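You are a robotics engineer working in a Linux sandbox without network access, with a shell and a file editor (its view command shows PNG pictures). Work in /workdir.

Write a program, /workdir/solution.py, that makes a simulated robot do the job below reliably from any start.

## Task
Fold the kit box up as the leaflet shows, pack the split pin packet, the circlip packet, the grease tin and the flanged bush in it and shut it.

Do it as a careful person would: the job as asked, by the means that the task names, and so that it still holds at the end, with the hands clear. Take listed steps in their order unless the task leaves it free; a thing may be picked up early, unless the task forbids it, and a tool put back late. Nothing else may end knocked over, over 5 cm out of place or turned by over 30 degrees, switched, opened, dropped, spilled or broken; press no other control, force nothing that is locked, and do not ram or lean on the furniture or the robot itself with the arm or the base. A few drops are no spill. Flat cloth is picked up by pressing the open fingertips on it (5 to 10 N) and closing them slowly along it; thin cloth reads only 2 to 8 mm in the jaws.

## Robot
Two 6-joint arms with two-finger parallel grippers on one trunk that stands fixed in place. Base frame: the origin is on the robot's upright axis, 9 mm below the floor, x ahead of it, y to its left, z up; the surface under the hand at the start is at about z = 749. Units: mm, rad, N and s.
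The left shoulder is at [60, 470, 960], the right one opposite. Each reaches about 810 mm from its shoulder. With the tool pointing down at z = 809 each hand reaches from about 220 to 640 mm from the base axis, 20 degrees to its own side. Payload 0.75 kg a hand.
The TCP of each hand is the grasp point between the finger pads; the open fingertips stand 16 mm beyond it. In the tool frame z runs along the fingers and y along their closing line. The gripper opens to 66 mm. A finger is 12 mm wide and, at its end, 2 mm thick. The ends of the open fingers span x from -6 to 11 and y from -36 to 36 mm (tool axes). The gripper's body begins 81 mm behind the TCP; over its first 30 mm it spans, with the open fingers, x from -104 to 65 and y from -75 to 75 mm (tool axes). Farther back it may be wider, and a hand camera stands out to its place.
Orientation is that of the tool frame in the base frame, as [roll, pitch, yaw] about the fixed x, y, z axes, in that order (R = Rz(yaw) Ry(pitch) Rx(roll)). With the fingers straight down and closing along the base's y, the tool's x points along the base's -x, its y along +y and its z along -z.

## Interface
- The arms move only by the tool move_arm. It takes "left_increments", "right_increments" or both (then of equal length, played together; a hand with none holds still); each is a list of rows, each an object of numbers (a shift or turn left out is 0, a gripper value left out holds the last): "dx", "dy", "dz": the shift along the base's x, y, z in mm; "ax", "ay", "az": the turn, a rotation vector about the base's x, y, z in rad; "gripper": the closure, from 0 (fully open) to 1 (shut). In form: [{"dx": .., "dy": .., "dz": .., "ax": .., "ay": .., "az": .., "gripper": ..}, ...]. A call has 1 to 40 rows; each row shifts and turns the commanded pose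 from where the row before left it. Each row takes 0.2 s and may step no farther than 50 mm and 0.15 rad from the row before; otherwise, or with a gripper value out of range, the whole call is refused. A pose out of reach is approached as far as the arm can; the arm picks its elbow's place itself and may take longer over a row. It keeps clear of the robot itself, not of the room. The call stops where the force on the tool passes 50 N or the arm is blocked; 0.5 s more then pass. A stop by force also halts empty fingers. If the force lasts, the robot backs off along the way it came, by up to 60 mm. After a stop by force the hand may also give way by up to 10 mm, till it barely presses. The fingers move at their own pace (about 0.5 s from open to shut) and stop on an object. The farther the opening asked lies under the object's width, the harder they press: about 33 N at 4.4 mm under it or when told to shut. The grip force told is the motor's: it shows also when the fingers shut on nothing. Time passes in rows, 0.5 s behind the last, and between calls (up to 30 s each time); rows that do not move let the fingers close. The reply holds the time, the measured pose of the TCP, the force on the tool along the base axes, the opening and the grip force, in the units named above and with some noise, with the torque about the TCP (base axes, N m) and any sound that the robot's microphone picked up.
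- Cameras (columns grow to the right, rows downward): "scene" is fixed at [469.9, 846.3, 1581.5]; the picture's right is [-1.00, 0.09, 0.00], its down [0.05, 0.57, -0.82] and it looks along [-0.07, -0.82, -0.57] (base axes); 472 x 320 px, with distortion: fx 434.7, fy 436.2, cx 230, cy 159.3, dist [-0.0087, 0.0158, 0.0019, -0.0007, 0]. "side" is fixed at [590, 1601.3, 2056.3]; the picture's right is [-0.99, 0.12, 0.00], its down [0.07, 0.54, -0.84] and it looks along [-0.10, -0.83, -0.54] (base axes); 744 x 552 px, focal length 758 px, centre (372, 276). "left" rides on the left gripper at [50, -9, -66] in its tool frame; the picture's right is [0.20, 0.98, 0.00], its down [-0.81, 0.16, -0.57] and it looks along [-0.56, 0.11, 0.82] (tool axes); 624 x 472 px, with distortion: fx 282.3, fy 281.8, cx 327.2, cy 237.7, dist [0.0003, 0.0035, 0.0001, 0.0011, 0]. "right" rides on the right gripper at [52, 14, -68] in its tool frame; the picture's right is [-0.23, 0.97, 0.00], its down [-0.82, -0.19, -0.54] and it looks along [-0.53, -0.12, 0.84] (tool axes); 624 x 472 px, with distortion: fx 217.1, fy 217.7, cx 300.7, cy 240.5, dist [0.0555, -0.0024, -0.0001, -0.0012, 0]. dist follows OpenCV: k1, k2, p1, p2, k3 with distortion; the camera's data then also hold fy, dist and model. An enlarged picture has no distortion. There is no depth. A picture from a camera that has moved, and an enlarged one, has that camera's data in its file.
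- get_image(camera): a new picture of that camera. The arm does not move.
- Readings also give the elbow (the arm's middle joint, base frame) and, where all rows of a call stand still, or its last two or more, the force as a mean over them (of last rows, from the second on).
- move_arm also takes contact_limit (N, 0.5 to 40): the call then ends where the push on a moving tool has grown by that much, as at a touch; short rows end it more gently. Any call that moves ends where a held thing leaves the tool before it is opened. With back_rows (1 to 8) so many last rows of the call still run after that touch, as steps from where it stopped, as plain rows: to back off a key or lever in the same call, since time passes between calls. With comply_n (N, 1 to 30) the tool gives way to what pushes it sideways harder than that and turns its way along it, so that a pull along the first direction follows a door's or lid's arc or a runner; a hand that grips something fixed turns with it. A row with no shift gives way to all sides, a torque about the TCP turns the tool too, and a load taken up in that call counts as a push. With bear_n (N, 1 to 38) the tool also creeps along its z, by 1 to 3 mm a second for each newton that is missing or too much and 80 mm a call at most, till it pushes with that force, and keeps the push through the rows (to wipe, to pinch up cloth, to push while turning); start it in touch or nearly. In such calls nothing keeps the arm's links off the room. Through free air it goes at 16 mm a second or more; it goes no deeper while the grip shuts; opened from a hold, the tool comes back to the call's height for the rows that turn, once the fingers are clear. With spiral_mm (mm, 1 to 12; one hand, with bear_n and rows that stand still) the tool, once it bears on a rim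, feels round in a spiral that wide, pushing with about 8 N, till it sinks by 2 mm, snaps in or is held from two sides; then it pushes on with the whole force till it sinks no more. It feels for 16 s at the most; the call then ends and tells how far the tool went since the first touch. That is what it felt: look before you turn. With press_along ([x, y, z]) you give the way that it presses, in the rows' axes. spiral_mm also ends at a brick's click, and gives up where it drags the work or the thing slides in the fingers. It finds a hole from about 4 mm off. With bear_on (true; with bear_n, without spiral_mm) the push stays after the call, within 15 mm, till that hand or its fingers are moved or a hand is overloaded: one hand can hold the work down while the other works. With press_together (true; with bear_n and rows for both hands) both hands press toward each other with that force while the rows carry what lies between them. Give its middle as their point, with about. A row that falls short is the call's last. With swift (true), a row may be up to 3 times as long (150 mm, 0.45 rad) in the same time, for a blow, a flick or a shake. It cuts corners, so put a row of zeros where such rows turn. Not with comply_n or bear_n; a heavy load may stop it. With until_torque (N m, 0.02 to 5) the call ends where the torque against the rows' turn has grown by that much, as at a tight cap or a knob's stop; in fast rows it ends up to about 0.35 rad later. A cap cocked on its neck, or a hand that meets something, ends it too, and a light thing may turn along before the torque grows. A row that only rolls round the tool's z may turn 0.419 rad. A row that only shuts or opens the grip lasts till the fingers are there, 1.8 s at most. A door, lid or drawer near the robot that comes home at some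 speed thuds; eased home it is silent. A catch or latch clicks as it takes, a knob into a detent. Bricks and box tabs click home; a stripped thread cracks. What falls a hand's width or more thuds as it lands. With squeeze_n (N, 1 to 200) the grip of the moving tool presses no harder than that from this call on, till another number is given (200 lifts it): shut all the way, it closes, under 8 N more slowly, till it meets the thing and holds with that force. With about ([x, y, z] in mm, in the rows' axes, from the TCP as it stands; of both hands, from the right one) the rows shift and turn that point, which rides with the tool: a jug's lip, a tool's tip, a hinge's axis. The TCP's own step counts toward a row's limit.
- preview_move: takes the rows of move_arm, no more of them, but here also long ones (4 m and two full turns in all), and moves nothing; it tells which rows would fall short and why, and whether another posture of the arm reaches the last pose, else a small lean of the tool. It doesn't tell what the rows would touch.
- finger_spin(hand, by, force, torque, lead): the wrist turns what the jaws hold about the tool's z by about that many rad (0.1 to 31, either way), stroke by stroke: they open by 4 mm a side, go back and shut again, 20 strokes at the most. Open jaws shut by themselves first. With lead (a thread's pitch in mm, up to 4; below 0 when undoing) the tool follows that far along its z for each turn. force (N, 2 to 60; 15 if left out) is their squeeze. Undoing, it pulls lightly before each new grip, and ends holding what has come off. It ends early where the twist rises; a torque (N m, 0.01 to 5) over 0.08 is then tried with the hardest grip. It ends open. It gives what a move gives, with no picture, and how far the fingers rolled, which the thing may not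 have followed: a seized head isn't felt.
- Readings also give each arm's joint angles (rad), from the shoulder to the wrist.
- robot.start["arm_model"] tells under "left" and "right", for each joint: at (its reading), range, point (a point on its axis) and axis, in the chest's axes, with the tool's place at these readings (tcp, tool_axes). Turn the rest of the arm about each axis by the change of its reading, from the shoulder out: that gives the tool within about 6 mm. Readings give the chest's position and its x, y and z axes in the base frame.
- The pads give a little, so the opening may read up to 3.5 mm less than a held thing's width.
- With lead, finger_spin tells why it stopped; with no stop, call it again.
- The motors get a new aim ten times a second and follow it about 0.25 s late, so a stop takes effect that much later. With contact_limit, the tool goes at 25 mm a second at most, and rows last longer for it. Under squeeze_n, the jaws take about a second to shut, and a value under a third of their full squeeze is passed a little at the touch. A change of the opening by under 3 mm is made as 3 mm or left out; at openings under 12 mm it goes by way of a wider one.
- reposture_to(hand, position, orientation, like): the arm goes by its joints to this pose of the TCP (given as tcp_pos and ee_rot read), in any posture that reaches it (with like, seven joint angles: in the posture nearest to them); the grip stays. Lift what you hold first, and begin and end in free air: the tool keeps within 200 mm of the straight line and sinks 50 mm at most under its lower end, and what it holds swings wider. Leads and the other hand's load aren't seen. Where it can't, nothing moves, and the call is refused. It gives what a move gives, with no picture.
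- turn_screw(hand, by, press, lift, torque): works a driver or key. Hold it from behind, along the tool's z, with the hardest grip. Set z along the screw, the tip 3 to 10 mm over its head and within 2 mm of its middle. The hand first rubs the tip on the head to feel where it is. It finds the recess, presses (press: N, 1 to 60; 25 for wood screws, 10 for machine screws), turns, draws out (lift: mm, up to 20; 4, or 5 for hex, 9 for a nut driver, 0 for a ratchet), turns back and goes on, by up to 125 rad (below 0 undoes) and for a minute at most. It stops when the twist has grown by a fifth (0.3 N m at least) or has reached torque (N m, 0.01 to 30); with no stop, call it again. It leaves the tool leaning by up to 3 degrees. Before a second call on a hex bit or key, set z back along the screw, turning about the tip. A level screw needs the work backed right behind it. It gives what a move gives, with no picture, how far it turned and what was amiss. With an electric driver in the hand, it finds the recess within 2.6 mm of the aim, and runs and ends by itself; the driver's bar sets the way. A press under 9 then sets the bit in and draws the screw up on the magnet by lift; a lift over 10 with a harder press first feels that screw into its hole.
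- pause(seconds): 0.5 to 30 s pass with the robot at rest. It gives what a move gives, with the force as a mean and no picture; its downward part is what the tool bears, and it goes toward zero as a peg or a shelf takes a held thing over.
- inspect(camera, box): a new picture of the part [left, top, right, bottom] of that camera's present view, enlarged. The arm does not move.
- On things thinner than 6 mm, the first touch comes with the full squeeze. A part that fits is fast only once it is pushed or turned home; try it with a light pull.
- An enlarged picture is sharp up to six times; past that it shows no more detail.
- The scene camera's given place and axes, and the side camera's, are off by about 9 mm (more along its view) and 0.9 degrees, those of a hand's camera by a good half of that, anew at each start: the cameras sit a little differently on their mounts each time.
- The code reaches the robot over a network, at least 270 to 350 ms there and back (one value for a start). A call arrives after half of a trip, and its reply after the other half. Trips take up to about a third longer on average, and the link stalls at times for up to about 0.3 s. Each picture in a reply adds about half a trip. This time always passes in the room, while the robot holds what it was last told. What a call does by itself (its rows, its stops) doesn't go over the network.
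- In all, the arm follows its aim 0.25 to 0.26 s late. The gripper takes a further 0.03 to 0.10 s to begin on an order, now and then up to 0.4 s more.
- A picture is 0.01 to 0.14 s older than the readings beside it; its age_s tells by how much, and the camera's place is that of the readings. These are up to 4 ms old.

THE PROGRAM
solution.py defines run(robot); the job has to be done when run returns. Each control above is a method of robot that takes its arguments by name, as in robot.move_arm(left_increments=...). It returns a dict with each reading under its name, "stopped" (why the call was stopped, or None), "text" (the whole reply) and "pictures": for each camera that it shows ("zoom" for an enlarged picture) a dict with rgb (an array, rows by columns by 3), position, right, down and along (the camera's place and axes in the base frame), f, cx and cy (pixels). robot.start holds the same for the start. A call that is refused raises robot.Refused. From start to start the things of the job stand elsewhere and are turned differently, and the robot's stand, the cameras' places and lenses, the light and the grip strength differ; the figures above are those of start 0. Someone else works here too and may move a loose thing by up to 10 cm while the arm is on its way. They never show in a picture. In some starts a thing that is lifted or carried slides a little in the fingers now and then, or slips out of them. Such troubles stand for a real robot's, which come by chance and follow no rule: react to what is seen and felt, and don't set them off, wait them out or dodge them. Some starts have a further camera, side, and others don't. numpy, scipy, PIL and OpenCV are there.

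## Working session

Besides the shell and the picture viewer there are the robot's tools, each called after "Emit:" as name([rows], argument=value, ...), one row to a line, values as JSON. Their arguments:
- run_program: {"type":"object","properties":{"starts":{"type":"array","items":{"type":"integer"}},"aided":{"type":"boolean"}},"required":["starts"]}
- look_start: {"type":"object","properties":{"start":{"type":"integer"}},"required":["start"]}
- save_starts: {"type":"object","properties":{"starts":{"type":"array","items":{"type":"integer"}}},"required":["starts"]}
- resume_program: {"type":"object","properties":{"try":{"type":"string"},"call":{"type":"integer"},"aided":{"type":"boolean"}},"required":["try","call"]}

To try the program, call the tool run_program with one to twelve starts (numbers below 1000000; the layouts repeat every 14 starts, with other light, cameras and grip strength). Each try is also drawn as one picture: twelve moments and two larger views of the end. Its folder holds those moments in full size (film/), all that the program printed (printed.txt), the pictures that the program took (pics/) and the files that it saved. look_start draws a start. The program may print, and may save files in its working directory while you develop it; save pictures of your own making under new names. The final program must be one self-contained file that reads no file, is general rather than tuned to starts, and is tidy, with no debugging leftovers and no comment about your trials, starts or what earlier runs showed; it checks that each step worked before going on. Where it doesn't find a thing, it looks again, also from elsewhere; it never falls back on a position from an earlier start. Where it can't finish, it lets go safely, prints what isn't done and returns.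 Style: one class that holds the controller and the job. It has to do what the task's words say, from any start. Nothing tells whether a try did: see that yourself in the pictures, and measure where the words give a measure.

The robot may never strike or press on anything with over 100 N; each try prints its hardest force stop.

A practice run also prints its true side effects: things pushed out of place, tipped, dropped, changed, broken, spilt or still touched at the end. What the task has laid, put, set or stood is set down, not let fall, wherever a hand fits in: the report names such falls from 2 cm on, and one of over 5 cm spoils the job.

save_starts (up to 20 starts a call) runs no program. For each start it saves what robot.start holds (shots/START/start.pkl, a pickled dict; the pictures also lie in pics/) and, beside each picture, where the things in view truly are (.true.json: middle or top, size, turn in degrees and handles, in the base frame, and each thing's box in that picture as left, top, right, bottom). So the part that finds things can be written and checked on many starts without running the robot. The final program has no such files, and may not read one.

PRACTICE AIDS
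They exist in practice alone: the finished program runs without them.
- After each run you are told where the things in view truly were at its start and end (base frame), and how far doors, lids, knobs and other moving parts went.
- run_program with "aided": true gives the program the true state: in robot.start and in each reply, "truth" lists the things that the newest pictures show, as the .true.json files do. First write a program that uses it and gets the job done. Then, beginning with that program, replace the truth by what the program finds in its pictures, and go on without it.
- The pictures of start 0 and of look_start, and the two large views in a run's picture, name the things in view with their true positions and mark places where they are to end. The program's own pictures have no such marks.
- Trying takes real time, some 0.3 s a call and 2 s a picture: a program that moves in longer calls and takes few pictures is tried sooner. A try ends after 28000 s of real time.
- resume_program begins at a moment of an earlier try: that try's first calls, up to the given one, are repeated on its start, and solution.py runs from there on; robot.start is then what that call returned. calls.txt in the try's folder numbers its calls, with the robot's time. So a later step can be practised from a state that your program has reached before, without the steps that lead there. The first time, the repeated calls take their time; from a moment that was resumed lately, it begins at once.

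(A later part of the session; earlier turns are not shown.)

```bash
cd /workdir && sed -n 330,600p dev/core.py
```

```text
    @staticmethod
    def pixels(shot, points):
        """Projects points given in the camera's frame."""
        depth = np.maximum(points[..., 2], 1e-3)
        x, y = points[..., 0] / depth, points[..., 1] / depth
        k = shot.get('dist', np.zeros(5))
        r = np.minimum(x * x + y * y, 3.5)
        gain = 1 + r * (k[0] + r * (k[1] + r * k[4]))
        a, b = np.clip(x, -2, 2), np.clip(y, -2, 2)
        u = x * gain + 2 * k[2] * a * b + k[3] * (r + 2 * a * a)
        v = y * gain + 2 * k[3] * a * b + k[2] * (r + 2 * b * b)
        return np.stack([shot['f'] * u + shot['cx'], shot.get('fy', shot['f']) * v + shot['cy']], -1)

    def hulls(self, hand, q, width):
        """The arm as convex lumps, each given by its corners."""
        _, points, tool = self.chain(hand, q + self.zero[hand])
        return ([put(tool, (FINGER + width / 2 * EY) * [1, s, 1]) for s in (1, -1)]
                + [put(tool, list(itertools.product(*block))) for block in BLOCKS]
                + [np.r_[points[k] + BALL, points[k + 1] + BALL] for k in (1, 2)])

    def shoot(self, camera, about=None, radius=200):
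        """A picture with its true camera pose and a mask of what the arms leave in sight."""
        if about is None:
            shot = dict(self.robot.get_image(camera=camera)['pictures'][camera])
        else:
            lens = self.lens[camera]
            centre = put(inv(self.fixed[camera]), about)
            middle, reach = self.pixels(lens, centre), lens['f'] * radius / centre[2] * np.array([1.25, .85])
            size = 2 * np.array([lens['cx'], lens['cy']])
            frame = np.r_[np.clip(middle - reach, 0, size - 40), np.clip(middle + reach, 30, size - 10)]
            shot = dict(self.robot.inspect(camera=camera, box=[int(v) for v in frame])['pictures']['zoom'])
        shot['name'] = camera
        if camera in HANDS:
            shot['q'] = self.joints(camera)
            shot['pose'] = self.chain(camera, shot['q'] + self.zero[camera])[2] @ self.mount[camera]
        else:
            shot['pose'] = self.fixed[camera]
        image = shot['rgb'].astype('f4')
        shot['tan'] = cv2.GaussianBlur(image[..., 0] - image[..., 2], (0, 0), .8)
        shot['hue'] = cv2.GaussianBlur(shot['tan'] / (image.sum(2) + 60), (0, 0), 1.5)
        hidden = np.zeros(image.shape[:2], 'u1')
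        for hand in HANDS:
            lumps = self.hulls(hand, self.joints(hand), self.now[hand + '_gripper_width'])
            for lump in lumps[:2] if hand == camera else lumps:
                lump = put(inv(shot['pose']), lump)
                if lump[:, 2].max() > 20:
                    lump[:, 2] = np.maximum(lump[:, 2], 3)
                    corners = np.clip(self.pixels(shot, lump), -2e4, 2e4).astype('i4')
                    cv2.fillConvexPoly(hidden, cv2.convexHull(corners), 1)
        hidden[[0, -1]] = hidden[:, [0, -1]] = 1
        shot['free'] = 1 - cv2.dilate(hidden, np.ones((9, 9))).astype('f4')
        return shot

    # ------------------------------------------------------------------ the card in pictures

    @staticmethod
    def frames(fold):
        """Takes each panel from the flat blank to its folded place."""
        frames = {'floor': np.eye(4)}
        for name in CREASES:
            parent, point, axis, _ = PANELS[name]
            swing, point = turn(axis * rad(fold[name])), np.array([*point, CARD / 2])
            frames[name] = frames[parent] @ pose(swing, point - swing @ point)
        return frames

    @staticmethod
    def hits(frames, eye, points):
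        """How far along each ray from the eye (1 at its point) the card is first met."""
        first = np.full(len(points), np.inf)
        for name, frame in frames.items():
            back = inv(frame)
            start = put(back, eye)
            rays = put(back, points) - start
            share = ((CARD if start[2] > 0 else 0) - start[2]) / np.where(np.abs(rays[:, 2]) < 1e-9, 1e-9, rays[:, 2])
            spots = start[:2] + share[:, None] * rays[:, :2]
            ring = cv2.convexHull(np.array(PANELS[name][3], 'f4'))[:, 0]
            sides, offsets = np.roll(ring, -1, 0) - ring, spots[:, None] - ring
            inside = (sides[:, 0] * offsets[..., 1] - sides[:, 1] * offsets[..., 0] > -.5 * norm(sides, axis=1)).all(1)
            first = np.where(inside & (share > 0), np.minimum(first, share), first)
        return first

    def rims(self, shot, box, fold, step=5):
        """Points where a face of the card should be seen to end: panel, flat point, way out."""
        frames, eye = self.frames(fold), put(inv(box), shot['pose'][:3, 3])
        owner, flat, outward, cut = [], [], [], []
        for index, (name, panel) in enumerate(PANELS.items()):
            seen_from = put(inv(frames[name]), eye)
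            creases = [p for key, p in PANELS.items() if p[0] == name or key == name != 'floor']
            ring = np.c_[panel[3], np.full(len(panel[3]), CARD if seen_from[2] > 0 else 0)]
            for a, b in zip(ring, np.roll(ring, -1, 0)):
                length, way, sight = norm(b - a), unit(b - a), unit(seen_from - (a + b) / 2)
                if length < 8 or abs(sight[2]) < .15:
                    continue
                out = np.cross(way, EZ)
                creased = any(abs(p[2] @ way) > .99 and abs((a[:2] - p[1]) @ out[:2]) < 1 for p in creases)
                for along in np.linspace(2.5, length - 2.5, int(length / step) + 1):
                    owner.append(index)
                    flat.append(a + along * way)
                    outward.append(out)
                    cut.append(not creased and CARD * (sight @ out) * shot['f'] > 1.5 * norm(seen_from - a))
        owner, flat, outward, cut = map(np.array, (owner, flat, outward, cut))
        points = self.folded(frames, owner, flat)
        far = norm(points - eye, axis=1)
        clear = self.hits(frames, eye, self.folded(frames, owner, flat - 2 * outward)) > 1 - 2 / far
        clear &= self.hits(frames, eye, points) > 1 - 2 / far
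        alone = np.all([np.isinf(self.hits(frames, eye, self.folded(frames, owner, flat + d * outward)))
                        for d in (3, 7)], 0)
        local = put(inv(shot['pose']) @ box, points)
        keep = clear & (cut | alone) & (local[:, 2] > .55 * norm(local[:, :2], axis=1))
        return owner[keep], flat[keep], outward[keep]

    @staticmethod
    def folded(frames, owner, flat):
        stack = np.array([frames[name] for name in PANELS])[owner]
        return np.einsum('nij,nj->ni', stack[:, :3, :3], flat) + stack[:, :3, 3]

    def match(self, shot, box, fold, reach):
        """Looks across each expected rim, `reach` pixels either way, for the end of the card's colour."""
        owner, flat, outward = self.rims(shot, box, fold)
        frames, view = self.frames(fold), inv(shot['pose']) @ box
        spot, ahead, beyond = (self.pixels(shot, put(view, self.folded(frames, owner, flat + d)))
                               for d in (0, np.cross(outward, EZ), outward))
        across = unit((ahead - spot)[:, ::-1] * [1, -1])
        across *= np.sign((across * (beyond - spot)).sum(1))[:, None]
        steps = np.arange(-reach - 1, reach + 1.1, .5)
        line = spot[:, None] + across[:, None] * steps[:, None]
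        tan = sample(shot['tan'], line)
        fall = (tan[:, :-2] - tan[:, 2:]) * (sample(shot['free'], line)[:, 1:-1] > .99)
        peak = (fall * (1 - .5 * (steps[1:-1] / (reach + 1)) ** 2))[:, 1:-1].argmax(1) + 1
        a, b, c = (fall[np.arange(len(spot)), peak + k] for k in (-1, 0, 1))
        shift = steps[peak + 1] + np.clip(.25 * (a - c) / np.minimum(a - 2 * b + c, -1e-6), -.5, .5)
        sought = sample(shot['free'], spot) > .99
        found = sought & (b > 3) & (b >= a) & (b >= c)
        return dict(owner=owner[found], flat=flat[found], across=across[found], sought=owner[sought],
                    spot=(spot + across * shift[:, None])[found])

    def misses(self, shot, found, view, frames):
        """How many pixels each matched rim lies from where a model puts it."""
        model = self.pixels(shot, put(view, self.folded(frames, found['owner'], found['flat'])))
        return ((model - found['spot']) * found['across']).sum(1)

    def align(self, shot, slack):
        """The camera's pose from the flat blank, starting up to `slack` rad off."""
        _, flat, outward = self.rims(shot, self.box, self.fold, step=8)
        view, frames = inv(shot['pose']) @ self.box, self.frames(self.fold)
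        grid = np.arange(-slack, slack + 1e-6, 4 / shot['f'])
        swings = Rotation.from_rotvec(list(itertools.product(grid, grid, np.linspace(-.6, .6, 5) * slack))).as_matrix()
        inner, outer = (self.pixels(shot, put(view, flat + d * outward) @ swings.transpose(0, 2, 1)) for d in (-4, 4))
        score = (np.clip(sample(shot['hue'], inner) - sample(shot['hue'], outer), -.06, .06)
                 * sample(shot['free'], inner) * sample(shot['free'], outer)).sum(1)
        shot['pose'] = shot['pose'] @ pose(swings[score.argmax()].T)
        for reach in (10, 5, 3, 2):
            found, start = self.match(shot, self.box, self.fold, reach), shot['pose']

            def moved(x):
                return start @ pose(turn(x[:3] / 200), x[3:])
            fit = least_squares(lambda x: np.r_[self.misses(shot, found, inv(moved(x)) @ self.box, frames), x * .03],
                                np.zeros(6), loss='cauchy', f_scale=reach / 5)
            shot['pose'] = moved(fit.x)
        shot['weight'] = np.linalg.cholesky(inv(.4 * inv(fit.jac.T @ fit.jac + 1e-4 * np.eye(6)) + .1 * np.eye(6))).T
        good = (np.abs(fit.fun[:-6]) < .8).sum()
        return good > 50 and good > .6 * len(found['sought'])

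    # ------------------------------------------------------------------ calibration

    def park(self, hand):
        """Lifts the hand and draws it back to its own side."""
        self.swing(hand, np.array([.3 * HANDS[hand] - .25 * (hand == 'left'), -.2, 1.85, 0, 1.45, 0]))

    def viewpoints(self, hand, count):
        """Postures that look at the blank and between them pin down the joints' zero errors."""
        random, middle = np.random.default_rng(0), put(self.box, (0, 40, 0))
        heading = np.arctan2(*(middle - self.shoulder[hand])[1::-1])
        options = []
        for _ in range(4000):
            lean = turn((random.uniform(-.7, .7), random.uniform(-.9, .35), 0))
            tool = rz(heading) @ lean @ rz(random.uniform(-1.7, 1.7)) @ ry(np.pi)
            sight = tool @ self.mount[hand][:3, :3] @ unit((0, -.35, 1))
            place = middle - sight * random.uniform(200, 340) - tool @ self.mount[hand][:3, 3]
            q = self.solve(hand, pose(tool, place), None)
            wrist = place - HAND * tool[:, 2]
            if (q[2] > .55 and .45 < q[4] < 2 and abs(q[3]) < 1.3 and abs(q[5]) < 2 and sight[2] < -.6
                    and place[2] > middle[2] + 110 and min(place[0], wrist[0]) > 260
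                    and put(inv(self.box), wrist)[1] < 200):
                axes, points, frame = self.chain(hand, q)
                eye = put(frame, self.mount[hand][:3, 3])
                axes, points = np.r_[axes, tool.T, [EZ]], np.r_[points, [eye] * 3, [middle]]
                slope = np.c_[np.r_[np.cross(axes, eye - points).T, 200 * axes.T] * .03,
                              np.r_[np.c_[tool, np.eye(3)], np.zeros((3, 6))] * 5]
                options.append((q, slope.T @ slope))
                if len(options) == 150:
                    break
        known, chosen = np.eye(16), []
        for _ in range(min(count, len(options))):
            q, gain = options.pop(int(np.argmax([np.linalg.slogdet(known + gain)[1] for _, gain in options])))
            known = known + gain
            chosen.append(q)
        return sorted(chosen, key=lambda q: q[5])

    def calibrate(self):
        """Finds the joints' zero errors, the cameras' seats and the blank's pose in one fit."""
        told, rough, views = dict(self.mount), self.box, []
        spread = np.r_[np.tile([.03, .015, .02, .05, .05, .05, .008, .008, .008, 4, 4, 4], 2), .1, 30, 30, 20]

        def unpack(x):
            x = x * spread
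            for k, hand in enumerate(HANDS):
                own = x[12 * k:12 * k + 12]
                self.zero[hand], self.mount[hand] = own[:6], told[hand] @ pose(turn(own[6:9]), own[9:])
            self.box = rough @ pose(rz(x[24]), x[25:])

        def errors(x):
            unpack(x)
            parts = [x]
            for hand, q, seen, weight in views:
                gap = inv(self.box @ seen) @ self.chain(hand, q + self.zero[hand])[2] @ self.mount[hand]
                parts.append(weight @ np.r_[200 * turn_of(gap[:3, :3]), gap[:3, 3]])
            return np.concatenate(parts)

        x = np.zeros(len(spread))
        for hand in ('right', 'left'):
            for q in self.viewpoints(hand, 9):
                self.swing(hand, q, width=OPEN)
                self.now = self.robot.pause(seconds=.5)
                shot = self.shoot(hand)
                if self.align(shot, .14 if sum(view[0] == hand for view in views) < 4 else .05):
                    views.append((hand, shot['q'], inv(self.box) @ shot['pose'], shot['weight']))
                    x = least_squares(errors, x, loss='soft_l1', f_scale=2, max_nfev=15).x
                    unpack(x)
            self.park(hand)
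        rest = errors(x)[len(x):].reshape(-1, 6)
        print('calibration', len(views), np.round(norm(rest, axis=1), 1))
        for camera in self.fixed:
            shot = self.shoot(camera, put(self.box, (0, 50, 0)), 240)
            if self.align(shot, .04):
                self.fixed[camera] = shot['pose']
            else:
                print('no fit', camera)
```

```bash
cd /workdir && sed -n 1,280p dev/job.py
```

```text
from core import *

RIGHT, LEFT = 'right', 'left'
LENGTH = {'side': 49.2, 'wing': 40.8, 'flap': 40.1, 'inner': 47.1}
FRONT = ('front', 'top', 'inner')


def ray(angle):
    return np.array([np.cos(rad(angle)), 0, np.sin(rad(angle))])


def held(point, lean=0, flip=1, slant=0):
    """Fingertips at a point, closing along x, leaning toward x and slanting toward y (degrees)."""
    return pose(ry(rad(lean)) @ rx(rad(-slant)) @ np.c_[flip * EY, flip * EX, -EZ], point)


def raised(tip, height):
    return pose(place=(0, 0, height)) @ tip


def backed(tip, way):
    return tip @ pose(place=(0, 0, -way))


def ranked(*choices):
    """All combinations of the choices, each a dict of value and cost, the cheapest first."""
    return sorted(((sum(c[v] for c, v in zip(choices, values)), values) for values in itertools.product(*choices)),
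                  key=lambda entry: entry[0])


def costs(values, rate=0, best=0):
    return {value: rate * abs(value - best) if rate else 0 for value in values}


FLIPS = costs((1, -1))


class Job(Core):
    things = np.zeros((0, 3))

    def crease(self, name, along=0, fold=None):
        """A frame on a crease: x runs out over the flat panel, z stands on its parent's inner face."""
        parent, point, axis, _ = PANELS[name]
        out = np.cross(EZ, axis)
        return (self.box @ self.frames({**self.fold, **(fold or {})})[parent]
                @ pose(np.c_[out, -axis, EZ], np.r_[point, CARD / 2] + along * np.abs(axis)))

    def pointing(self, hand, place, lean, swivel, roll):
        """The tool's axes when it leans toward its own shoulder, or `swivel` degrees off that way."""
        heading = np.arctan2(*(self.shoulder[hand] - place)[1::-1]) + rad(swivel)
        return rz(heading) @ ry(rad(lean)) @ rz(rad(roll - swivel)) @ rx(np.pi)

    # ------------------------------------------------------------------ room

    def arm_cloud(self, hand, q=None, width=None):
        _, points, tool = self.chain(hand, (self.goal[hand] if q is None else q) + self.zero[hand])
        finger = FINGER + (self.width[hand] if width is None else width) / 2 * EY
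        return np.concatenate([put(tool, np.r_[SHELL, finger, finger * [1, -1, 1]]),
                               *(spot + BALL for spot in np.linspace(points[2], points[3], 8))])

    def card_cloud(self, without=(), fold=None):
        frames = self.frames({**self.fold, **(fold or {})})
        cloud = np.concatenate([
            put(frames[name], lattice([*zip(np.min(panel[3], 0), np.max(panel[3], 0)), (1.5, 1.5)], 12))
            for name, panel in PANELS.items() if name not in without])
        return put(self.box, cloud[cloud[:, 2] > 9])

    def room(self, hand, q, width, rigid, card):
        """What an arm's posture has to spare, in about mm, and what limits it."""
        _, points, tool = self.chain(hand, q + self.zero[hand])
        finger = FINGER + width / 2 * EY
        shell = put(tool, np.r_[SHELL, finger, finger * [1, -1, 1]])
        height = shell[:, 2] - self.box[2, 3]
        rooms = dict(limits=60 * np.minimum(q - LOW, HIGH - q).min() - 2, wrist=60 * (q[4] - .15),
                     platform=np.maximum(shell[:, 0] - 185, shell[:, 2] - 845).min(),
                     bench=min(2 * (height[:len(SHELL)].min() - 3), 10 * (height.min() + 4)))
        for name, cloud, margin in (('thing', rigid, 8), ('card', card, -3)):
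            if len(cloud) and min(rooms.values()) > 0:
                local = (cloud - tool[:3, 3]) @ tool[:3, :3]
                outside = np.maximum(BLOCKS[:, None, :, 0] - local, local - BLOCKS[:, None, :, 1])
                local[:, 1] = np.abs(local[:, 1]) - width / 2
                way = unit(points[3] - points[2])
                along = np.clip((cloud - points[2]) @ way, 0, FOREARM)
                rooms[name] = min((norm(np.maximum(outside, 0), axis=2) + np.minimum(outside.max(2), 0)).min(),
                                  (local @ FINGER_FACES[:, :3].T + FINGER_FACES[:, 3]).max(1).min(),
                                  norm(cloud - points[2] - along[:, None] * way, axis=1).min() - 34) - margin
        return min((value, name) for name, value in rooms.items())

    def postures(self, hand, tips, q=None):
        for tip in tips:
            q = self.joints_for(hand, tip, q)
            yield q

    def choose(self, hand, path, options, width=OPEN, rigid=None, card=()):
        """The option whose path has the most room for its cost."""
        rigid = np.r_[self.things, self.arm_cloud(OTHER[hand]) if rigid is None else rigid]
        best, found = -np.inf, None
        why = {}
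        for cost, option in options:
            least = (18, '')
            if least[0] - cost <= best:
                break
            for q in self.postures(hand, path(*option)):
                least = min(least, self.room(hand, q, width, rigid, card))
                if least[0] <= max(best + cost, 0):
                    why[least[1]] = why.get(least[1], 0) + 1
                    break
            else:
                best, found, note = least[0] - cost, option, least
        if found is None:
            raise RuntimeError(f'the {hand} hand has no room {why}')
        print('  choose', hand[0], found, note[1], round(note[0]))
        return found

    def reach(self, hand, tip, width, height=40):
        """Goes up, across and down to a fingertip pose, clear of everything."""
        rigid, card = np.r_[self.things, self.arm_cloud(OTHER[hand])], self.card_cloud()
        here, last = self.wanted(hand), self.joints_for(hand, tip, None)
        routes = []
        for level, detour in itertools.product((70, 100, 140, 190, 250), (0, .5, 1)):
            level += self.box[2, 3]
            up, over = raised(here, max(level - here[2, 3], 0)), raised(tip, max(level - tip[2, 3], height))
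            a, b = self.joints_for(hand, up, self.goal[hand]), self.joints_for(hand, over, last)
            shares = np.linspace(0, 1, 13)[:, None]
            across = a + shares * (b - a) + 4 * detour * shares * (1 - shares) * (self.parked(hand) - (a + b) / 2)
            least = min(self.room(hand, q, OPEN, np.r_[rigid, card], ())[0] for q in across)
            routes.append((min(least, 12) - 4 * detour - level / 60, least,
                           [up] + [self.tip_at(hand, q) for q in across[1:]]))
        _, least, tips = max(routes, key=lambda route: route[0])
        if least < -5:
            raise RuntimeError(f'the {hand} hand has no free way')
        self.move(hand, *tips, speed=170, push=(0, 0, 0), width=(self.width[hand], width))
        self.move(hand, tip, speed=70)
        self.settle(hand)

    def parked(self, hand):
        return np.array([.3 * HANDS[hand] - .25 * (hand == 'left'), -.2, 1.85, 0, 1.45, 0])

    def away(self, hand):
        self.reach(hand, self.tip_at(hand, self.parked(hand)), self.width[hand], 0)

    def lift(self, hand, height=60):
        self.move(hand, raised(self.wanted(hand), 4), speed=20, push=(0, 0, 0), free=False)
        self.move(hand, raised(self.wanted(hand), height))

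    def swept(self, hand, tips, width):
        return np.concatenate([self.arm_cloud(hand, q, width) for q in self.postures(hand, tips)])

    def stand(self, hand, spots, width, rigid=None, card=None):
        """Where the fingertips can stand on the flat card; open, they stand level."""
        def path(spot, lean, swivel, roll):
            place = put(self.box, (*spot, CARD))
            axes = self.pointing(hand, place, lean, swivel, roll + swivel)
            tip = pose(axes, place + (5 * abs(axes[2, 0]) + 2 * abs(axes[2, 1])) * EZ)
            return [tip, raised(tip, 35), raised(tip, 70)]
        options = ranked(spots, costs((0, 15, 25, 35, 45), .1), costs(range(-90, 91, 30), .02),
                         costs((0, 180) if width else (-135, -90, -45, 0, 45, 90, 135), .01))
        return path(*self.choose(hand, path, options, width, rigid, self.card_cloud() if card is None else card))[0]

    def press(self, hand, tip, width, force=14):
        self.reach(hand, raised(tip, 6), width)
        self.move(hand, tip, speed=15, push=(0, 0, -force))

    def shift(self, target):
        spots = {(x, y): norm((x, y - 40)) / 20 for x in (-40, 0, 40) for y in (0, 40, 95, 150)}
        tip = self.stand(RIGHT, spots, OPEN)
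        end = target @ inv(self.box) @ tip
        self.press(RIGHT, tip, OPEN)
        way = unit(end[:3, 3] - tip[:3, 3])
        self.move(RIGHT, push=4 * way - 14 * EZ)
        self.move(RIGHT, end, speed=30)
        self.tell('dragged', RIGHT)
        self.move(RIGHT, pose(place=(self.tip(RIGHT) - end)[:3, 3] * [1, 1, 0]) @ end, speed=30, push=-14 * EZ)
        self.lift(RIGHT)
        self.look()

    # ------------------------------------------------------------------ flat panels

    def prise(self, name, length, alongs, foot=None, top=36):
        """Raises a flat panel by its edge: one finger stands on its parent, the other draws the edge in."""
        foot = length - 58 if foot is None else foot

        def span(lean, width, flip, along, slant):
            low = CARD / 2 + 5 * abs(np.sin(rad(slant))) * np.cos(rad(lean)) + 2 * np.sin(rad(max(lean, 0)))
            return self.crease(name, along) @ held(np.array([foot, 0, low]) + width / 2 * ray(lean), -lean, flip, slant)

        def path(*way):
            return [span(lean, length - foot + foot * lean / 90, *way) for lean in np.linspace(0, top, 6)]
        way = self.choose(RIGHT, path, ranked(FLIPS, alongs, costs(range(-20, 21, 10), .2)), card=self.card_cloud([name]))
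        down, tips = span(-2.2, length - foot, *way), path(*way)
        self.squeeze = 200
        self.reach(RIGHT, raised(down, 5), OPEN)
        self.move(RIGHT, down, speed=10, push=-12 * EZ)
        self.tell('down', RIGHT)
        self.move(RIGHT, width=length - foot - 2)
        self.move(RIGHT, push=-24 * EZ)
        self.tell('caught', RIGHT)
        for self.squeeze, part in ((11, tips[1:3]), (8, tips[3:])):
            self.move(RIGHT, *part, speed=20, push=-26 * EZ - 4 * self.crease(name)[:3, 0], width=length)
            self.tell('prised', RIGHT)
        self.move(RIGHT, push=-8 * EZ)
        self.move(RIGHT, tips[-1], span(top, OPEN - 2, *way), speed=7, width=(length - foot / 2, OPEN), push=-3 * EZ)
        self.move(RIGHT, *[span(lean, OPEN - 2, *way) for lean in np.linspace(top, 20, 4)[1:]], speed=30)
        self.move(RIGHT, raised(self.wanted(RIGHT), 8), speed=20, push=(0, 0, 0))
        self.move(RIGHT, raised(span(0, OPEN, *way), 50))
        self.look()

    def bend(self, name, length, final, alongs):
        """Takes a half raised panel by its faces and turns it about its crease."""
        angle = self.fold[name]
        depth = min(17, length * np.sin(rad(angle)) - 3)

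        def closing(now, flip, along, slant, lean):
            skew = rad(90 - now - lean)
            width = depth * np.tan(skew) + CARD / np.cos(skew)
            point = length * ray(now) - depth * ray(90 - lean) - (width / 2 - 1) * ray(-lean)
            return self.crease(name, along) @ held(point, lean, flip, slant), width

        def turning(now, flip, along, slant):
            return self.crease(name, along) @ held((length - depth) * ray(now), 90 - now, flip, slant)

        def path(*way):
            return [closing(angle, *way)[0]] + [turning(now, *way[:3]) for now in np.linspace(90 - way[3], final, 7)]
        way = self.choose(RIGHT, path, ranked(FLIPS, alongs, costs(range(-30, 31, 10), .2), costs((10, 5, 0), .2, 10)), 20)
        tips, widths = zip(*[closing(now, *way) for now in np.linspace(angle, 90 - way[3], 6)])
        self.squeeze = 30
        self.reach(RIGHT, tips[0], min(widths[0] + 20, OPEN))
        self.move(RIGHT, width=0, free=False)
        self.move(RIGHT, *tips[:2], speed=8, free=False)
        self.move(RIGHT, *tips[2:], speed=15, free=False)
        self.tell('pinched', RIGHT)
        self.move(RIGHT, *path(*way)[2:], speed=20, free=False)
        self.tell('bent', RIGHT)
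        return way[:3], length - depth

    def let_back(self, name, way, radius, start):
        flip, along, slant = way
        self.move(RIGHT, *[self.crease(name, along) @ held(radius * ray(now), 90 - now, flip, slant)
                           for now in np.linspace(start, 80, 5)[1:]], speed=25, free=False)
        self.move(RIGHT, width=30, free=False)
        self.move(RIGHT, backed(self.wanted(RIGHT), 45))
        self.look()

    def fold_side(self, side):
        name, alongs = ('side', side), costs((-45, -20, 0, 20, 45), .05)
        self.prise(name, 49.2, alongs)
        way, radius = self.bend(name, 49.2, 138, alongs)
        self.robot.pause(seconds=8)
        self.let_back(name, way, radius, 138)

    # ------------------------------------------------------------------ one hand holds, one pushes

    def pressing(self, hand):
        return self.push[hand][2] < -5

    def clear(self, hand):
        if self.pressing(hand):
            self.lift(hand)
        if np.abs(self.goal[hand] - self.parked(hand)).max() > .05:
            self.away(hand)

    def team_up(self, hand, path, options, width, spots, moving, folds, stance=0):
        """Chooses a way for one hand, and sets the other on the card where it is out of that way."""
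        holder, card = OTHER[hand], self.card_cloud(moving)
        sweep = np.concatenate([self.card_cloud(fold=fold) for fold in folds])
        if self.pressing(holder) and self.room(holder, self.goal[holder], stance, (), sweep)[0] > 0:
            try:
                return self.choose(hand, path, options, width, None, card)
            except RuntimeError as error:
                print('  ', error)
        for _ in range(3):
            way = self.choose(hand, path, options, width, self.things, card)
            try:
                stand = self.stand(holder, spots, stance, self.swept(hand, path(*way), width), sweep)
            except RuntimeError as error:
                print('  ', error)
                options = [option for option in options if option[1] != way]
                continue
            self.clear(hand)
            if self.pressing(holder):
```

```bash
cd /workdir && sed -n 280,540p dev/job.py; cat dev/dbg.py
```

```text
            if self.pressing(holder):
                self.lift(holder)
            self.press(holder, stand, stance, 30 if stance else 14)
            return way
        raise RuntimeError('the hands have no room')

    def fold_ear(self, name):
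        side, start = ('side', name[1]), self.fold[name]
        folds = [{name: angle, side: np.interp(angle, (0, 90), (self.fold[side], 84))}
                 for angle in np.linspace(start, 138, 9)]

        def path(flip, radius):
            tips = [self.crease(name, 4 * name[1], fold) @ pose(ry(-rad(fold[name]))) for fold in folds]
            up = np.sign(tips[0][2, 1])
            tips = [tip @ pose(np.c_[flip * up * EX, flip * EZ, -up * EY], radius * EX) for tip in tips]
            return [raised(tips[0], 50)] + tips + [raised(tips[5], 50)]
        corner = self.crease(name)[:3, 3]
        spots = {(x, y): max(0, 220 - norm(put(self.box, (x, y, 0)) - corner)) / 40
                 for x in (-80, -40, 0, 40, 80) for y in (-160, -100, -40, 30)}
        tips = path(*self.team_up(RIGHT, path, ranked(FLIPS, costs((40, 32), .2, 40)), 20, spots, [name, side], folds[::2]))[1:-1]
        self.squeeze = 30
        self.reach(RIGHT, tips[0], 40)
        self.move(RIGHT, width=0, free=False)
        self.tell('ear', RIGHT)
        self.move(RIGHT, *tips[1:], speed=35, free=False)
        self.tell('ear', RIGHT)
        self.robot.pause(seconds=4)
        self.move(RIGHT, *tips[-2:4:-1], speed=35, free=False)
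        self.move(RIGHT, width=30, free=False)
        self.move(RIGHT, raised(self.wanted(RIGHT), 50))
        self.look()

    def shove(self, points, stages, spots, stance):
        """The left hand's lower fingertip follows points over the front crease; the right hand holds."""
        def path(flip, along, lean, slant):
            return [self.crease('front', along) @ held(point - OPEN / 2 * ray(-lean), lean, flip, slant)
                    for point in [points[0] + 50 * EZ, *points]]
        options = ranked({1: 0}, costs((-80, -60), .1, -80), costs(range(30, 56, 5), .2, 45), costs(range(-40, 41, 10), .1))
        folds = [dict(zip(FRONT, stage)) for stage in stages]
        tips = path(*self.team_up(LEFT, path, options, OPEN, spots, FRONT, folds, stance))[1:]
        self.reach(LEFT, tips[0], OPEN)
        return tips

    def crease_top(self):
        hinge = 49.2 * EX
        points = [hinge + point for point in ((68, 0, 4), (45, 0, 4), (29, 0, 6), 29 * ray(34), 30 * ray(56), 32 * ray(78))]
        tips = self.shove(points, [(0, 50, 20), (0, 90, 20)], {(x, y): abs(x) / 20 for x in (0, 15) for y in (-88, -94)}, 32)
        self.move(LEFT, *tips[1:3], speed=30, free=False)
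        self.tell('under', LEFT)
        self.move(LEFT, *tips[3:], speed=20, push=[6 * self.crease('front')[:3, :3] @ ray(a) for a in (124, 146, 168)])
        self.tell('top', LEFT)
        self.snap('t', at=(0, -80, 30))
        self.move(LEFT, tips[-2], pose(place=-15 * self.box[:3, 1]) @ tips[-3], speed=30, push=(0, 0, 0), free=False)
        self.lift(RIGHT)
        self.look()

    def push_front(self):
        start = np.array([self.fold[name] for name in FRONT])
        stages = np.array([start, start + (6, 17, 5)] + [(front, top, 1.5 * start[2] + 6) for front, top in (
            (20, 58), (38, 60), (56, 61), (72, 62), (88, 64), (90, 78))])
        points = [49.2 * ray(a) + 7 * ray(b) + np.interp(a, (0, 86), (20, 26)) * ray(c) - 2 * ray(c + 90)
                  for a, b, c in stages.cumsum(1)]
        spots = {(x, y): abs(x + 20) / 40 + y / 5 for x in (-50, -20, 20, 50) for y in (10, 25, 40)}
        tips = self.shove([points[0] + 40 * EX] + points, stages[::2], spots, OPEN)
        pushes = [force * self.crease('front')[:3, :3] @ ray(stage[0] + 135) for force, stage in zip((0, 2, *[3.5] * 6), stages)]
        self.move(LEFT, *tips[1:4], speed=25, push=pushes[:3])
        self.tell('front', LEFT)
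        self.move(LEFT, *tips[4:], speed=30, push=pushes[3:])
        self.tell('front', LEFT)

    def lean_on(self, spots, overhang, skew, rigid=None):
        """The pose in which the back of the left hand's shut fingers lies on a wall's top edge."""
        def path(spot, lean, swivel, roll):
            place = put(self.box, spot)
            axes = self.pointing(LEFT, place, lean, swivel, roll + swivel)
            ahead = unit(axes[:, 2] * [1, 1, 0])
            tip = pose(axes, place + overhang * ahead + (2 - overhang * np.tan(rad(67.4 - lean))) * EZ)
            return [tip, raised(tip, 40)]
        options = []
        for cost, option in ranked(spots, costs(range(40, 61, 5), .2, 43), costs(range(-60, 61, 10), .05), costs((90, -90))):
            inward = -np.sign(option[0][0]) * EX if abs(option[0][0]) > 95 else EY
            square = unit(path(*option)[0][:2, 2]) @ (self.box[:3, :3] @ inward)[:2]
            if square > np.cos(rad(skew)):
                options.append((cost + 5 * (1 - square), option))
        return path(*self.choose(LEFT, path, sorted(options), 0, rigid))[0]

    def hook(self):
        self.lift(RIGHT)
        self.look()
        width = 36
        outside = (49.2 * ray(self.fold['front']))[0] + 7

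        def path(flip, along, slant, twist):
            return [self.crease('front', along) @ pose(rz(rad(twist))) @ held((x, 0, z), lean, flip, slant) for x, z, lean in (
                (outside - width / 2, 62, -11), (outside - width / 2, 40, -11), (3 - width / 2, 13, -11), (-5, 11, -11), (-7, 11, -1))]
        options = ranked(FLIPS, costs((40, 60), .1, 60), costs((-20, -10, 0, 10, 20), .2), costs((0, 8, -8), .3))
        tips = path(*self.choose(RIGHT, path, options, width))
        self.squeeze = 200
        self.reach(RIGHT, raised(tips[0], 10), width)
        self.move(RIGHT, *tips[:3], speed=15, push=[(0, 0, -8), (0, 0, -8), (0, 0, -3)])
        self.tell('hook', RIGHT)
        self.move(LEFT, backed(raised(self.wanted(LEFT), 15), 50), push=(0, 0, 0))
        self.move(RIGHT, tips[3], speed=20, width=0, push=(0, 0, -1))
        self.tell('hook', RIGHT)
        self.move(RIGHT, tips[4], speed=20)
        self.squeeze = 6
        self.move(RIGHT)
        self.look()
        self.press(LEFT, self.lean_on({(x, -63.5, 54): abs(x + 55) / 10 for x in (-70, -55)}, 15, 50), 0, 12)
        for force in (18, 24, 30):
            self.move(LEFT, push=-force * EZ)
            self.tell('ridge', LEFT)
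            if 'click' in self.now['text']:
                break
        self.lift(LEFT)
        self.move(RIGHT, width=30, push=(0, 0, 0), free=False)
        self.move(RIGHT, backed(self.wanted(RIGHT), 60))
        self.look()

    def carry(self, target):
        """Slides the box to a new place by one of its walls."""
        def path(name, along, flip, slant):
            angle = self.fold[name]
            grip = inv(self.box) @ self.crease(name, along) @ held(28 * ray(angle) - 3.5 * (name == 'front') * EX, 90 - angle, flip, slant)
            tips = [blend(self.box, target, share) @ grip for share in np.linspace(0, 1, 5)]
            return [raised(tips[0], 50), *tips, raised(tips[-1], 50)]
        walls = {name: 0 for name in (('side', 1), ('side', -1), 'front') if self.fold[name] > 60}
        options = ranked(walls, costs((-40, 0, 40), .02), FLIPS, costs(range(-30, 31, 15), .1))
        tips = path(*self.choose(RIGHT, path, options, 30, card=self.card_cloud([*walls, *FRONT, ('front ear', 1), ('front ear', -1)])))
        self.squeeze = 20
        self.reach(RIGHT, tips[1], 36)
        self.move(RIGHT, width=0, free=False)
        self.move(RIGHT, *tips[2:-1], speed=50, free=False)
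        self.tell('carried', RIGHT)
        self.move(RIGHT, width=36, free=False)
        self.move(RIGHT, tips[-1])
        self.look()

    def fold_tuck(self, name, length, alongs):
        self.prise(name, length, alongs)
        self.flatten(name, *self.bend(name, length, 138, alongs))

    def flatten(self, name, way, radius):
        flip, along, slant = way

        def stages(*rows):
            return [self.crease(name, along) @ held(radius * ray(angle) - (width - 3) / 2 * ray(-lean), lean, flip, slant)
                    for angle, lean, width in rows], [row[2] for row in rows]
        tips, widths = stages((140, -40, 12), (140, -20, 22), (140, 8, 34))
        self.move(RIGHT, *tips, speed=20, width=widths, free=False)
        self.move(RIGHT, *stages((150, 8, 34), (165, 8, 34))[0], speed=20, push=-10 * EZ)
        self.tell('flat', RIGHT)
        self.robot.pause(seconds=2)
        tips, widths = stages((150, 8, 40), (120, 8, OPEN), (90, 8, OPEN), (50, 8, OPEN))
        self.move(RIGHT, *tips, speed=25, width=widths, push=(0, 0, 0))
        self.move(RIGHT, raised(tips[-1], 50))
        self.look()

    def raise_back(self):
        alongs = costs((-50, -25, 0, 25, 50), .03)
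        self.prise('flap', 40.1, alongs)
        (flip, along, slant), radius = self.bend('flap', 40.1, 98, alongs)
        stages = ((0, 0, 60), (12, 8, 48), (30, 12, 44), (50, 13, 42), (70, 14, 42), (89, 18, 42))
        tips = [self.crease('flap', along, {'back': back, 'lid': lid}) @ held(radius * ray(flap), 90 - flap, flip, slant)
                for back, lid, flap in stages]
        pulls = [force * self.crease('back')[:3, :3] @ ray(stage[0] + 30) for force, stage in zip((3, 4, 3, 1, 0, 0), stages)]
        self.move(RIGHT, *tips[:3], speed=40, push=pulls[:3])
        self.tell('back', RIGHT)
        self.move(RIGHT, *tips[3:], speed=45, push=pulls[3:], free=False)
        self.tell('back', RIGHT)
        self.robot.pause(seconds=3)
        self.move(RIGHT, *tips[-2:1:-1], speed=50, free=False)
        self.move(RIGHT, width=30, free=False)
        self.move(RIGHT, backed(self.wanted(RIGHT), 45))
        self.look()

    def lower_lid(self):
        start = np.array([self.fold['back'], self.fold['lid']])
        stages = [*np.linspace(start, (82, 18), 5), (89, 27), (89, 40), (89, 54)]

        def path(along, rake, lean, roll):
            tips, hinge = [], self.crease('back', along)
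            for back, total in np.cumsum(stages, 1):
                tilt, normal = np.interp(total, (45, 100), (rake, 0)), ray(total - 90)
                point = 133.5 * ray(total) + 15 * ray(-tilt) - 25 * ray(90 - tilt)
                point += max(1.5 + 5 * normal[0] - point @ normal, 0) * normal
                tips.append(pose(turn(rad(tilt) * hinge[:3, 1]) @ self.pointing(RIGHT, hinge[:3, 3], lean, 0, roll),
                                 put(hinge, 49.2 * ray(back) + point)))
            return [pose(place=25 * hinge[:3, 0]) @ tips[0], *tips]
        options = ranked(costs((60, 75), .1, 75), costs((30, 20), .4, 30), costs((0, 10, 20), .2, 10), costs(range(-135, 136, 45), .01))
        guide = self.lean_on({(x, -63, 53): abs(x + 55) / 10 for x in (-65, -55)}, 10, 35, self.things)
        tips = path(*self.choose(RIGHT, path, options, 0, self.swept(LEFT, [guide], 0)))
        self.reach(RIGHT, tips[0], 0)
        self.press(LEFT, guide, 0, 12)
        self.mark('behind')
        for a, b in ((1, 6), (6, 9)):
            self.move(RIGHT, *tips[a:b], speed=40, push=-self.box[:3, 1])
            self.tell('lid', RIGHT)
        self.move(LEFT, push=(0, 0, 0), free=False)
        self.move(LEFT, raised(self.wanted(LEFT), 10), backed(raised(self.wanted(LEFT), 10), 60), speed=40)
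        self.look()

    def tuck(self, most=108):
        lid, flap, width = self.fold['lid'], self.fold['flap'], 50
        stages = [(lid, flap - 25), (lid + 2, flap + 10), (59, 80), (63, 96), (67, most), (72, most - 2), (78, most - 6)]

        def path(along, lean, slant):
            points = [49.2 * ray(a) + 133.5 * ray(b) + 24 * ray(c) + 2.5 * ray(c - 90)
                      for a, b, c in np.cumsum([(90, *stage) for stage in stages], 1)]
            return [self.crease('back', along) @ held(point + width / 2 * ray(lean), -lean, -1, slant) for point in points]
        options = ranked(costs((-60, -40, -20), .05), costs(range(30, 61, 5), .2, 45), costs(range(-30, 31, 10), .1))
        way = self.choose(LEFT, path, options, width)
        tips = path(*way)
        self.reach(LEFT, tips[0], width, 15)
        self.move(LEFT, tips[1], speed=20, push=-1.5 * EZ)
        self.tell('took', LEFT)
        self.lift(RIGHT, 30)
        self.tell('took', LEFT)
        self.look()

        def behind(flip, twist):
            rake = 8
            tip = self.crease('back', way[0]) @ pose(rz(np.pi / 2 + rad(twist)), (13, 0, -1)) @ held((0, 0, 0), 0, flip, -rake)
            return [tip, raised(tip, 60)]
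        stop = behind(*self.choose(RIGHT, behind, ranked(FLIPS, costs((0,)))))[0]
        self.reach(RIGHT, pose(place=14 * self.box[:3, 1] + 6 * EZ) @ stop, OPEN)
        self.move(RIGHT, raised(stop, 6), speed=20, free=False)
        self.move(RIGHT, stop, speed=15, push=-20 * EZ)
        self.tell('stop', RIGHT)
        self.look()
        self.snap('c', at=(0, 0, 50), r=150)
        self.mark('stop')
        tips = path(*way)
        for tip, force in zip(tips[2:], (3, 5, 6, 6, 5)):
            self.move(LEFT, tip, speed=20, push=force * self.crease('back')[:3, :3] @ ray(-25))
            self.tell('tuck', LEFT)
        self.snap('c', at=(0, 0, 50), r=150)
        self.move(LEFT, backed(tips[-1], 15), speed=20, push=(0, 0, 0), free=False)
        self.tell('tuck', LEFT)
        self.move(LEFT, backed(tips[-1], 80))
        self.mark('tucked')
        self.move(RIGHT, pose(place=14 * self.box[:3, 1] + 6 * EZ) @ stop, speed=20, push=(0, 0, 0), free=False)
        self.look()

    def press_lid(self):
        def path(lean, roll):
            places = [put(self.box, (20, -48, z)) for z in (100, 52)]
            return [pose(self.pointing(RIGHT, place, lean, 0, roll), place) for place in places]
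        tips = path(*self.choose(RIGHT, path, ranked(costs((0, 10, 20), .2), costs(range(-135, 136, 45), .01)), 0))
        self.reach(RIGHT, tips[0], 0)
        self.move(RIGHT, tips[1], speed=25, push=-6 * EZ)
        self.tell('shut', RIGHT)
        self.robot.pause(seconds=5)
        self.lift(RIGHT, 120)
        self.look()
"""Development helpers: state snapshots for resume_program, truth printing."""
import pickle,numpy as np,cv2,os,glob
from core import *
np.set_printoptions(suppress=True,linewidth=200,precision=1)
NAMES={'front wall':'front','wall top':'top','inner wall':'inner','back wall':'back','lid':'lid','lid flap':'flap'}
for w,s in HANDS.items():
    NAMES.update({w+' side':('side',s),w+' front ear':('front ear',s),w+' back ear':('back ear',s),w+' lid wing':('wing',s)})
def short(k): return k if isinstance(k,str) else 'LR'[k[1]>0]+''.join(w[0] for w in k[0].split())
class Spy:
    def __init__(s,robot): s.r=robot;s.start=robot.start;s.Refused=robot.Refused;s.n=0;s.last=robot.start;s.trace=[]
    def __getattr__(s,name):
        def f(**k):
            s.n+=1;s.last=getattr(s.r,name)(**k)
            s.trace.append((s.n,name,{a:b for a,b in s.last.items() if a!='pictures'}))
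            for a in s.last['text'].splitlines():
                if any(w in a.lower() for w in('sound','hear','micro','click','thud')): print('  SOUND',s.n,a[:200])
            return s.last
        return f
class Dbg:
    def truth(s): return {t['name']:t for t in s.robot.last.get('truth',[])}
    def true_fold(s): return {NAMES[n[8:]]:t['now'] for n,t in s.truth().items() if n[8:] in NAMES}
    def true_box(s):
        b=s.truth().get('kit box');return None if b is None else pose(rz(rad(b['yaw'])),np.array(b['centre'])-[0,0,1.5])
    def tell(s,tag,*hands):
        o=f'[{s.robot.n}] {tag}:';b=s.truth().get('kit box')
        if b: d=inv(s.box)@s.__dict__.get("off",np.eye(4))@s.true_box();o+=' box%s y%.0f t%s'%(d[:3,3].round().astype(int),deg(np.arctan2(d[1,0],d[0,0])),b['tilt'])
        old=s.__dict__.setdefault('told',{});new={k:v for k,v in s.true_fold().items() if abs(v-old.get(k,0))>1.5};old.update(new)
        o+=' '+' '.join(f'{short(k)}={v:.0f}' for k,v in sorted(new.items(),key=lambda x:short(x[0])))
        for h in hands: o+=f" | {h[0]} {put(inv(s.box),s.tip(h)[:3,3])} e{s.box[:3,:3].T@(s.tip(h)-s.wanted(h))[:3,3]} F{(s.box[:3,:3].T@s.now[h+'_force']).round().astype(int)} w{s.now[h+'_gripper_width']:.0f} g{s.now[h+'_grasp_force']:.0f}"
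        print(' '.join(o.split()),flush=True)
    def mark(s,name):
        pickle.dump(({k:v for k,v in s.__dict__.items() if k!='robot'},s.robot.n),open(f'state_{name}.pkl','wb'));print('MARK',name,s.robot.n,flush=True)
    @classmethod
    def restore(cls,robot,run,name):
        s=cls.__new__(cls);d,n=pickle.load(open(f'/workdir/runs/{run}/state_{name}.pkl','rb'));s.__dict__.update(d);s.robot=Spy(robot);s.robot.n=n;return s
    def snap(s,tag,cam='scene',at=(0,0,30),r=130):
        sh=s.shoot(cam) if cam in HANDS else s.shoot(cam,put(s.box,at),r);cv2.imwrite(f'v{s.robot.n:03d}_{tag}.png',sh['rgb'][...,::-1]);return sh
    def at(s,p,z=(0,0,-1),y=(1,0,0)):
        z=unit(z);x=unit(np.cross(y,z));return s.box@pose(np.c_[x,np.cross(z,x),z],p)
    def to(s,h,T,width=None):
        q=s.joints_for(h,T,None);print('  q',h,np.round(q,2).tolist());s.swing(h,q,width)
    def play(s,tracks,free=True):
        super().play(tracks,free)
        with open('lag.pkl','ab') as f:
            for h in tracks:
                q=s.joints(h);ax,pt,T=s.chain(h,q);J=np.cross(ax,(T@TIP)[:3,3]-pt)*1e-3
                pickle.dump(dict(n=s.robot.n,h=h,q=q,e=q-s.solve(h,s.aim[h],q)-s.lag_terms(h,q,0*q)@s.lag[h],d=s.drift[h].copy(),t=J@s.now[h+'_force'],p=s.push[h]),f)
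    def upright(s,h,p,bend=.6):
        P=put(s.box,p);d=s.box[:3,:3].T@unit((s.shoulder[h]-P)*[1,1,0])
        for a in range(0,80,3):
            z=lean(a,d)
            if s.joints_for(h,s.at(p,z,np.cross(d,EZ)),None)[2]>bend: return z,np.cross(d,EZ)
def guarded(f):
    def run(robot):
        try: f(robot)
        except Exception as e:
            import traceback;print('ERROR',repr(e),[(x.name,x.lineno) for x in traceback.extract_tb(e.__traceback__)][1:])
    return run
def lean(a,d=(1,0,0)): return -np.cos(rad(a))*EZ-np.sin(rad(a))*unit(d)
from job import *
class X(Dbg,Job):
    def look(s):
        seen=set()
        if 'off' not in s.__dict__: s.off=pose(place=(s.box-s.true_box())[:3,3]+[0,0,1.4])
        for c in (*s.fixed,'right','left'):
            s.fold.update(s.true_fold());seen|=set(s.true_fold())
            if 'kit box' in s.truth() and len(seen)==14: break
            s.robot.get_image(camera=c)
        s.box=s.off@s.true_box();s.fold.update(s.true_fold());s.tell('look %s %d'%(s.box[:2,3].round(),s.truth()['kit box']['yaw']))
R,L='right','left'
```

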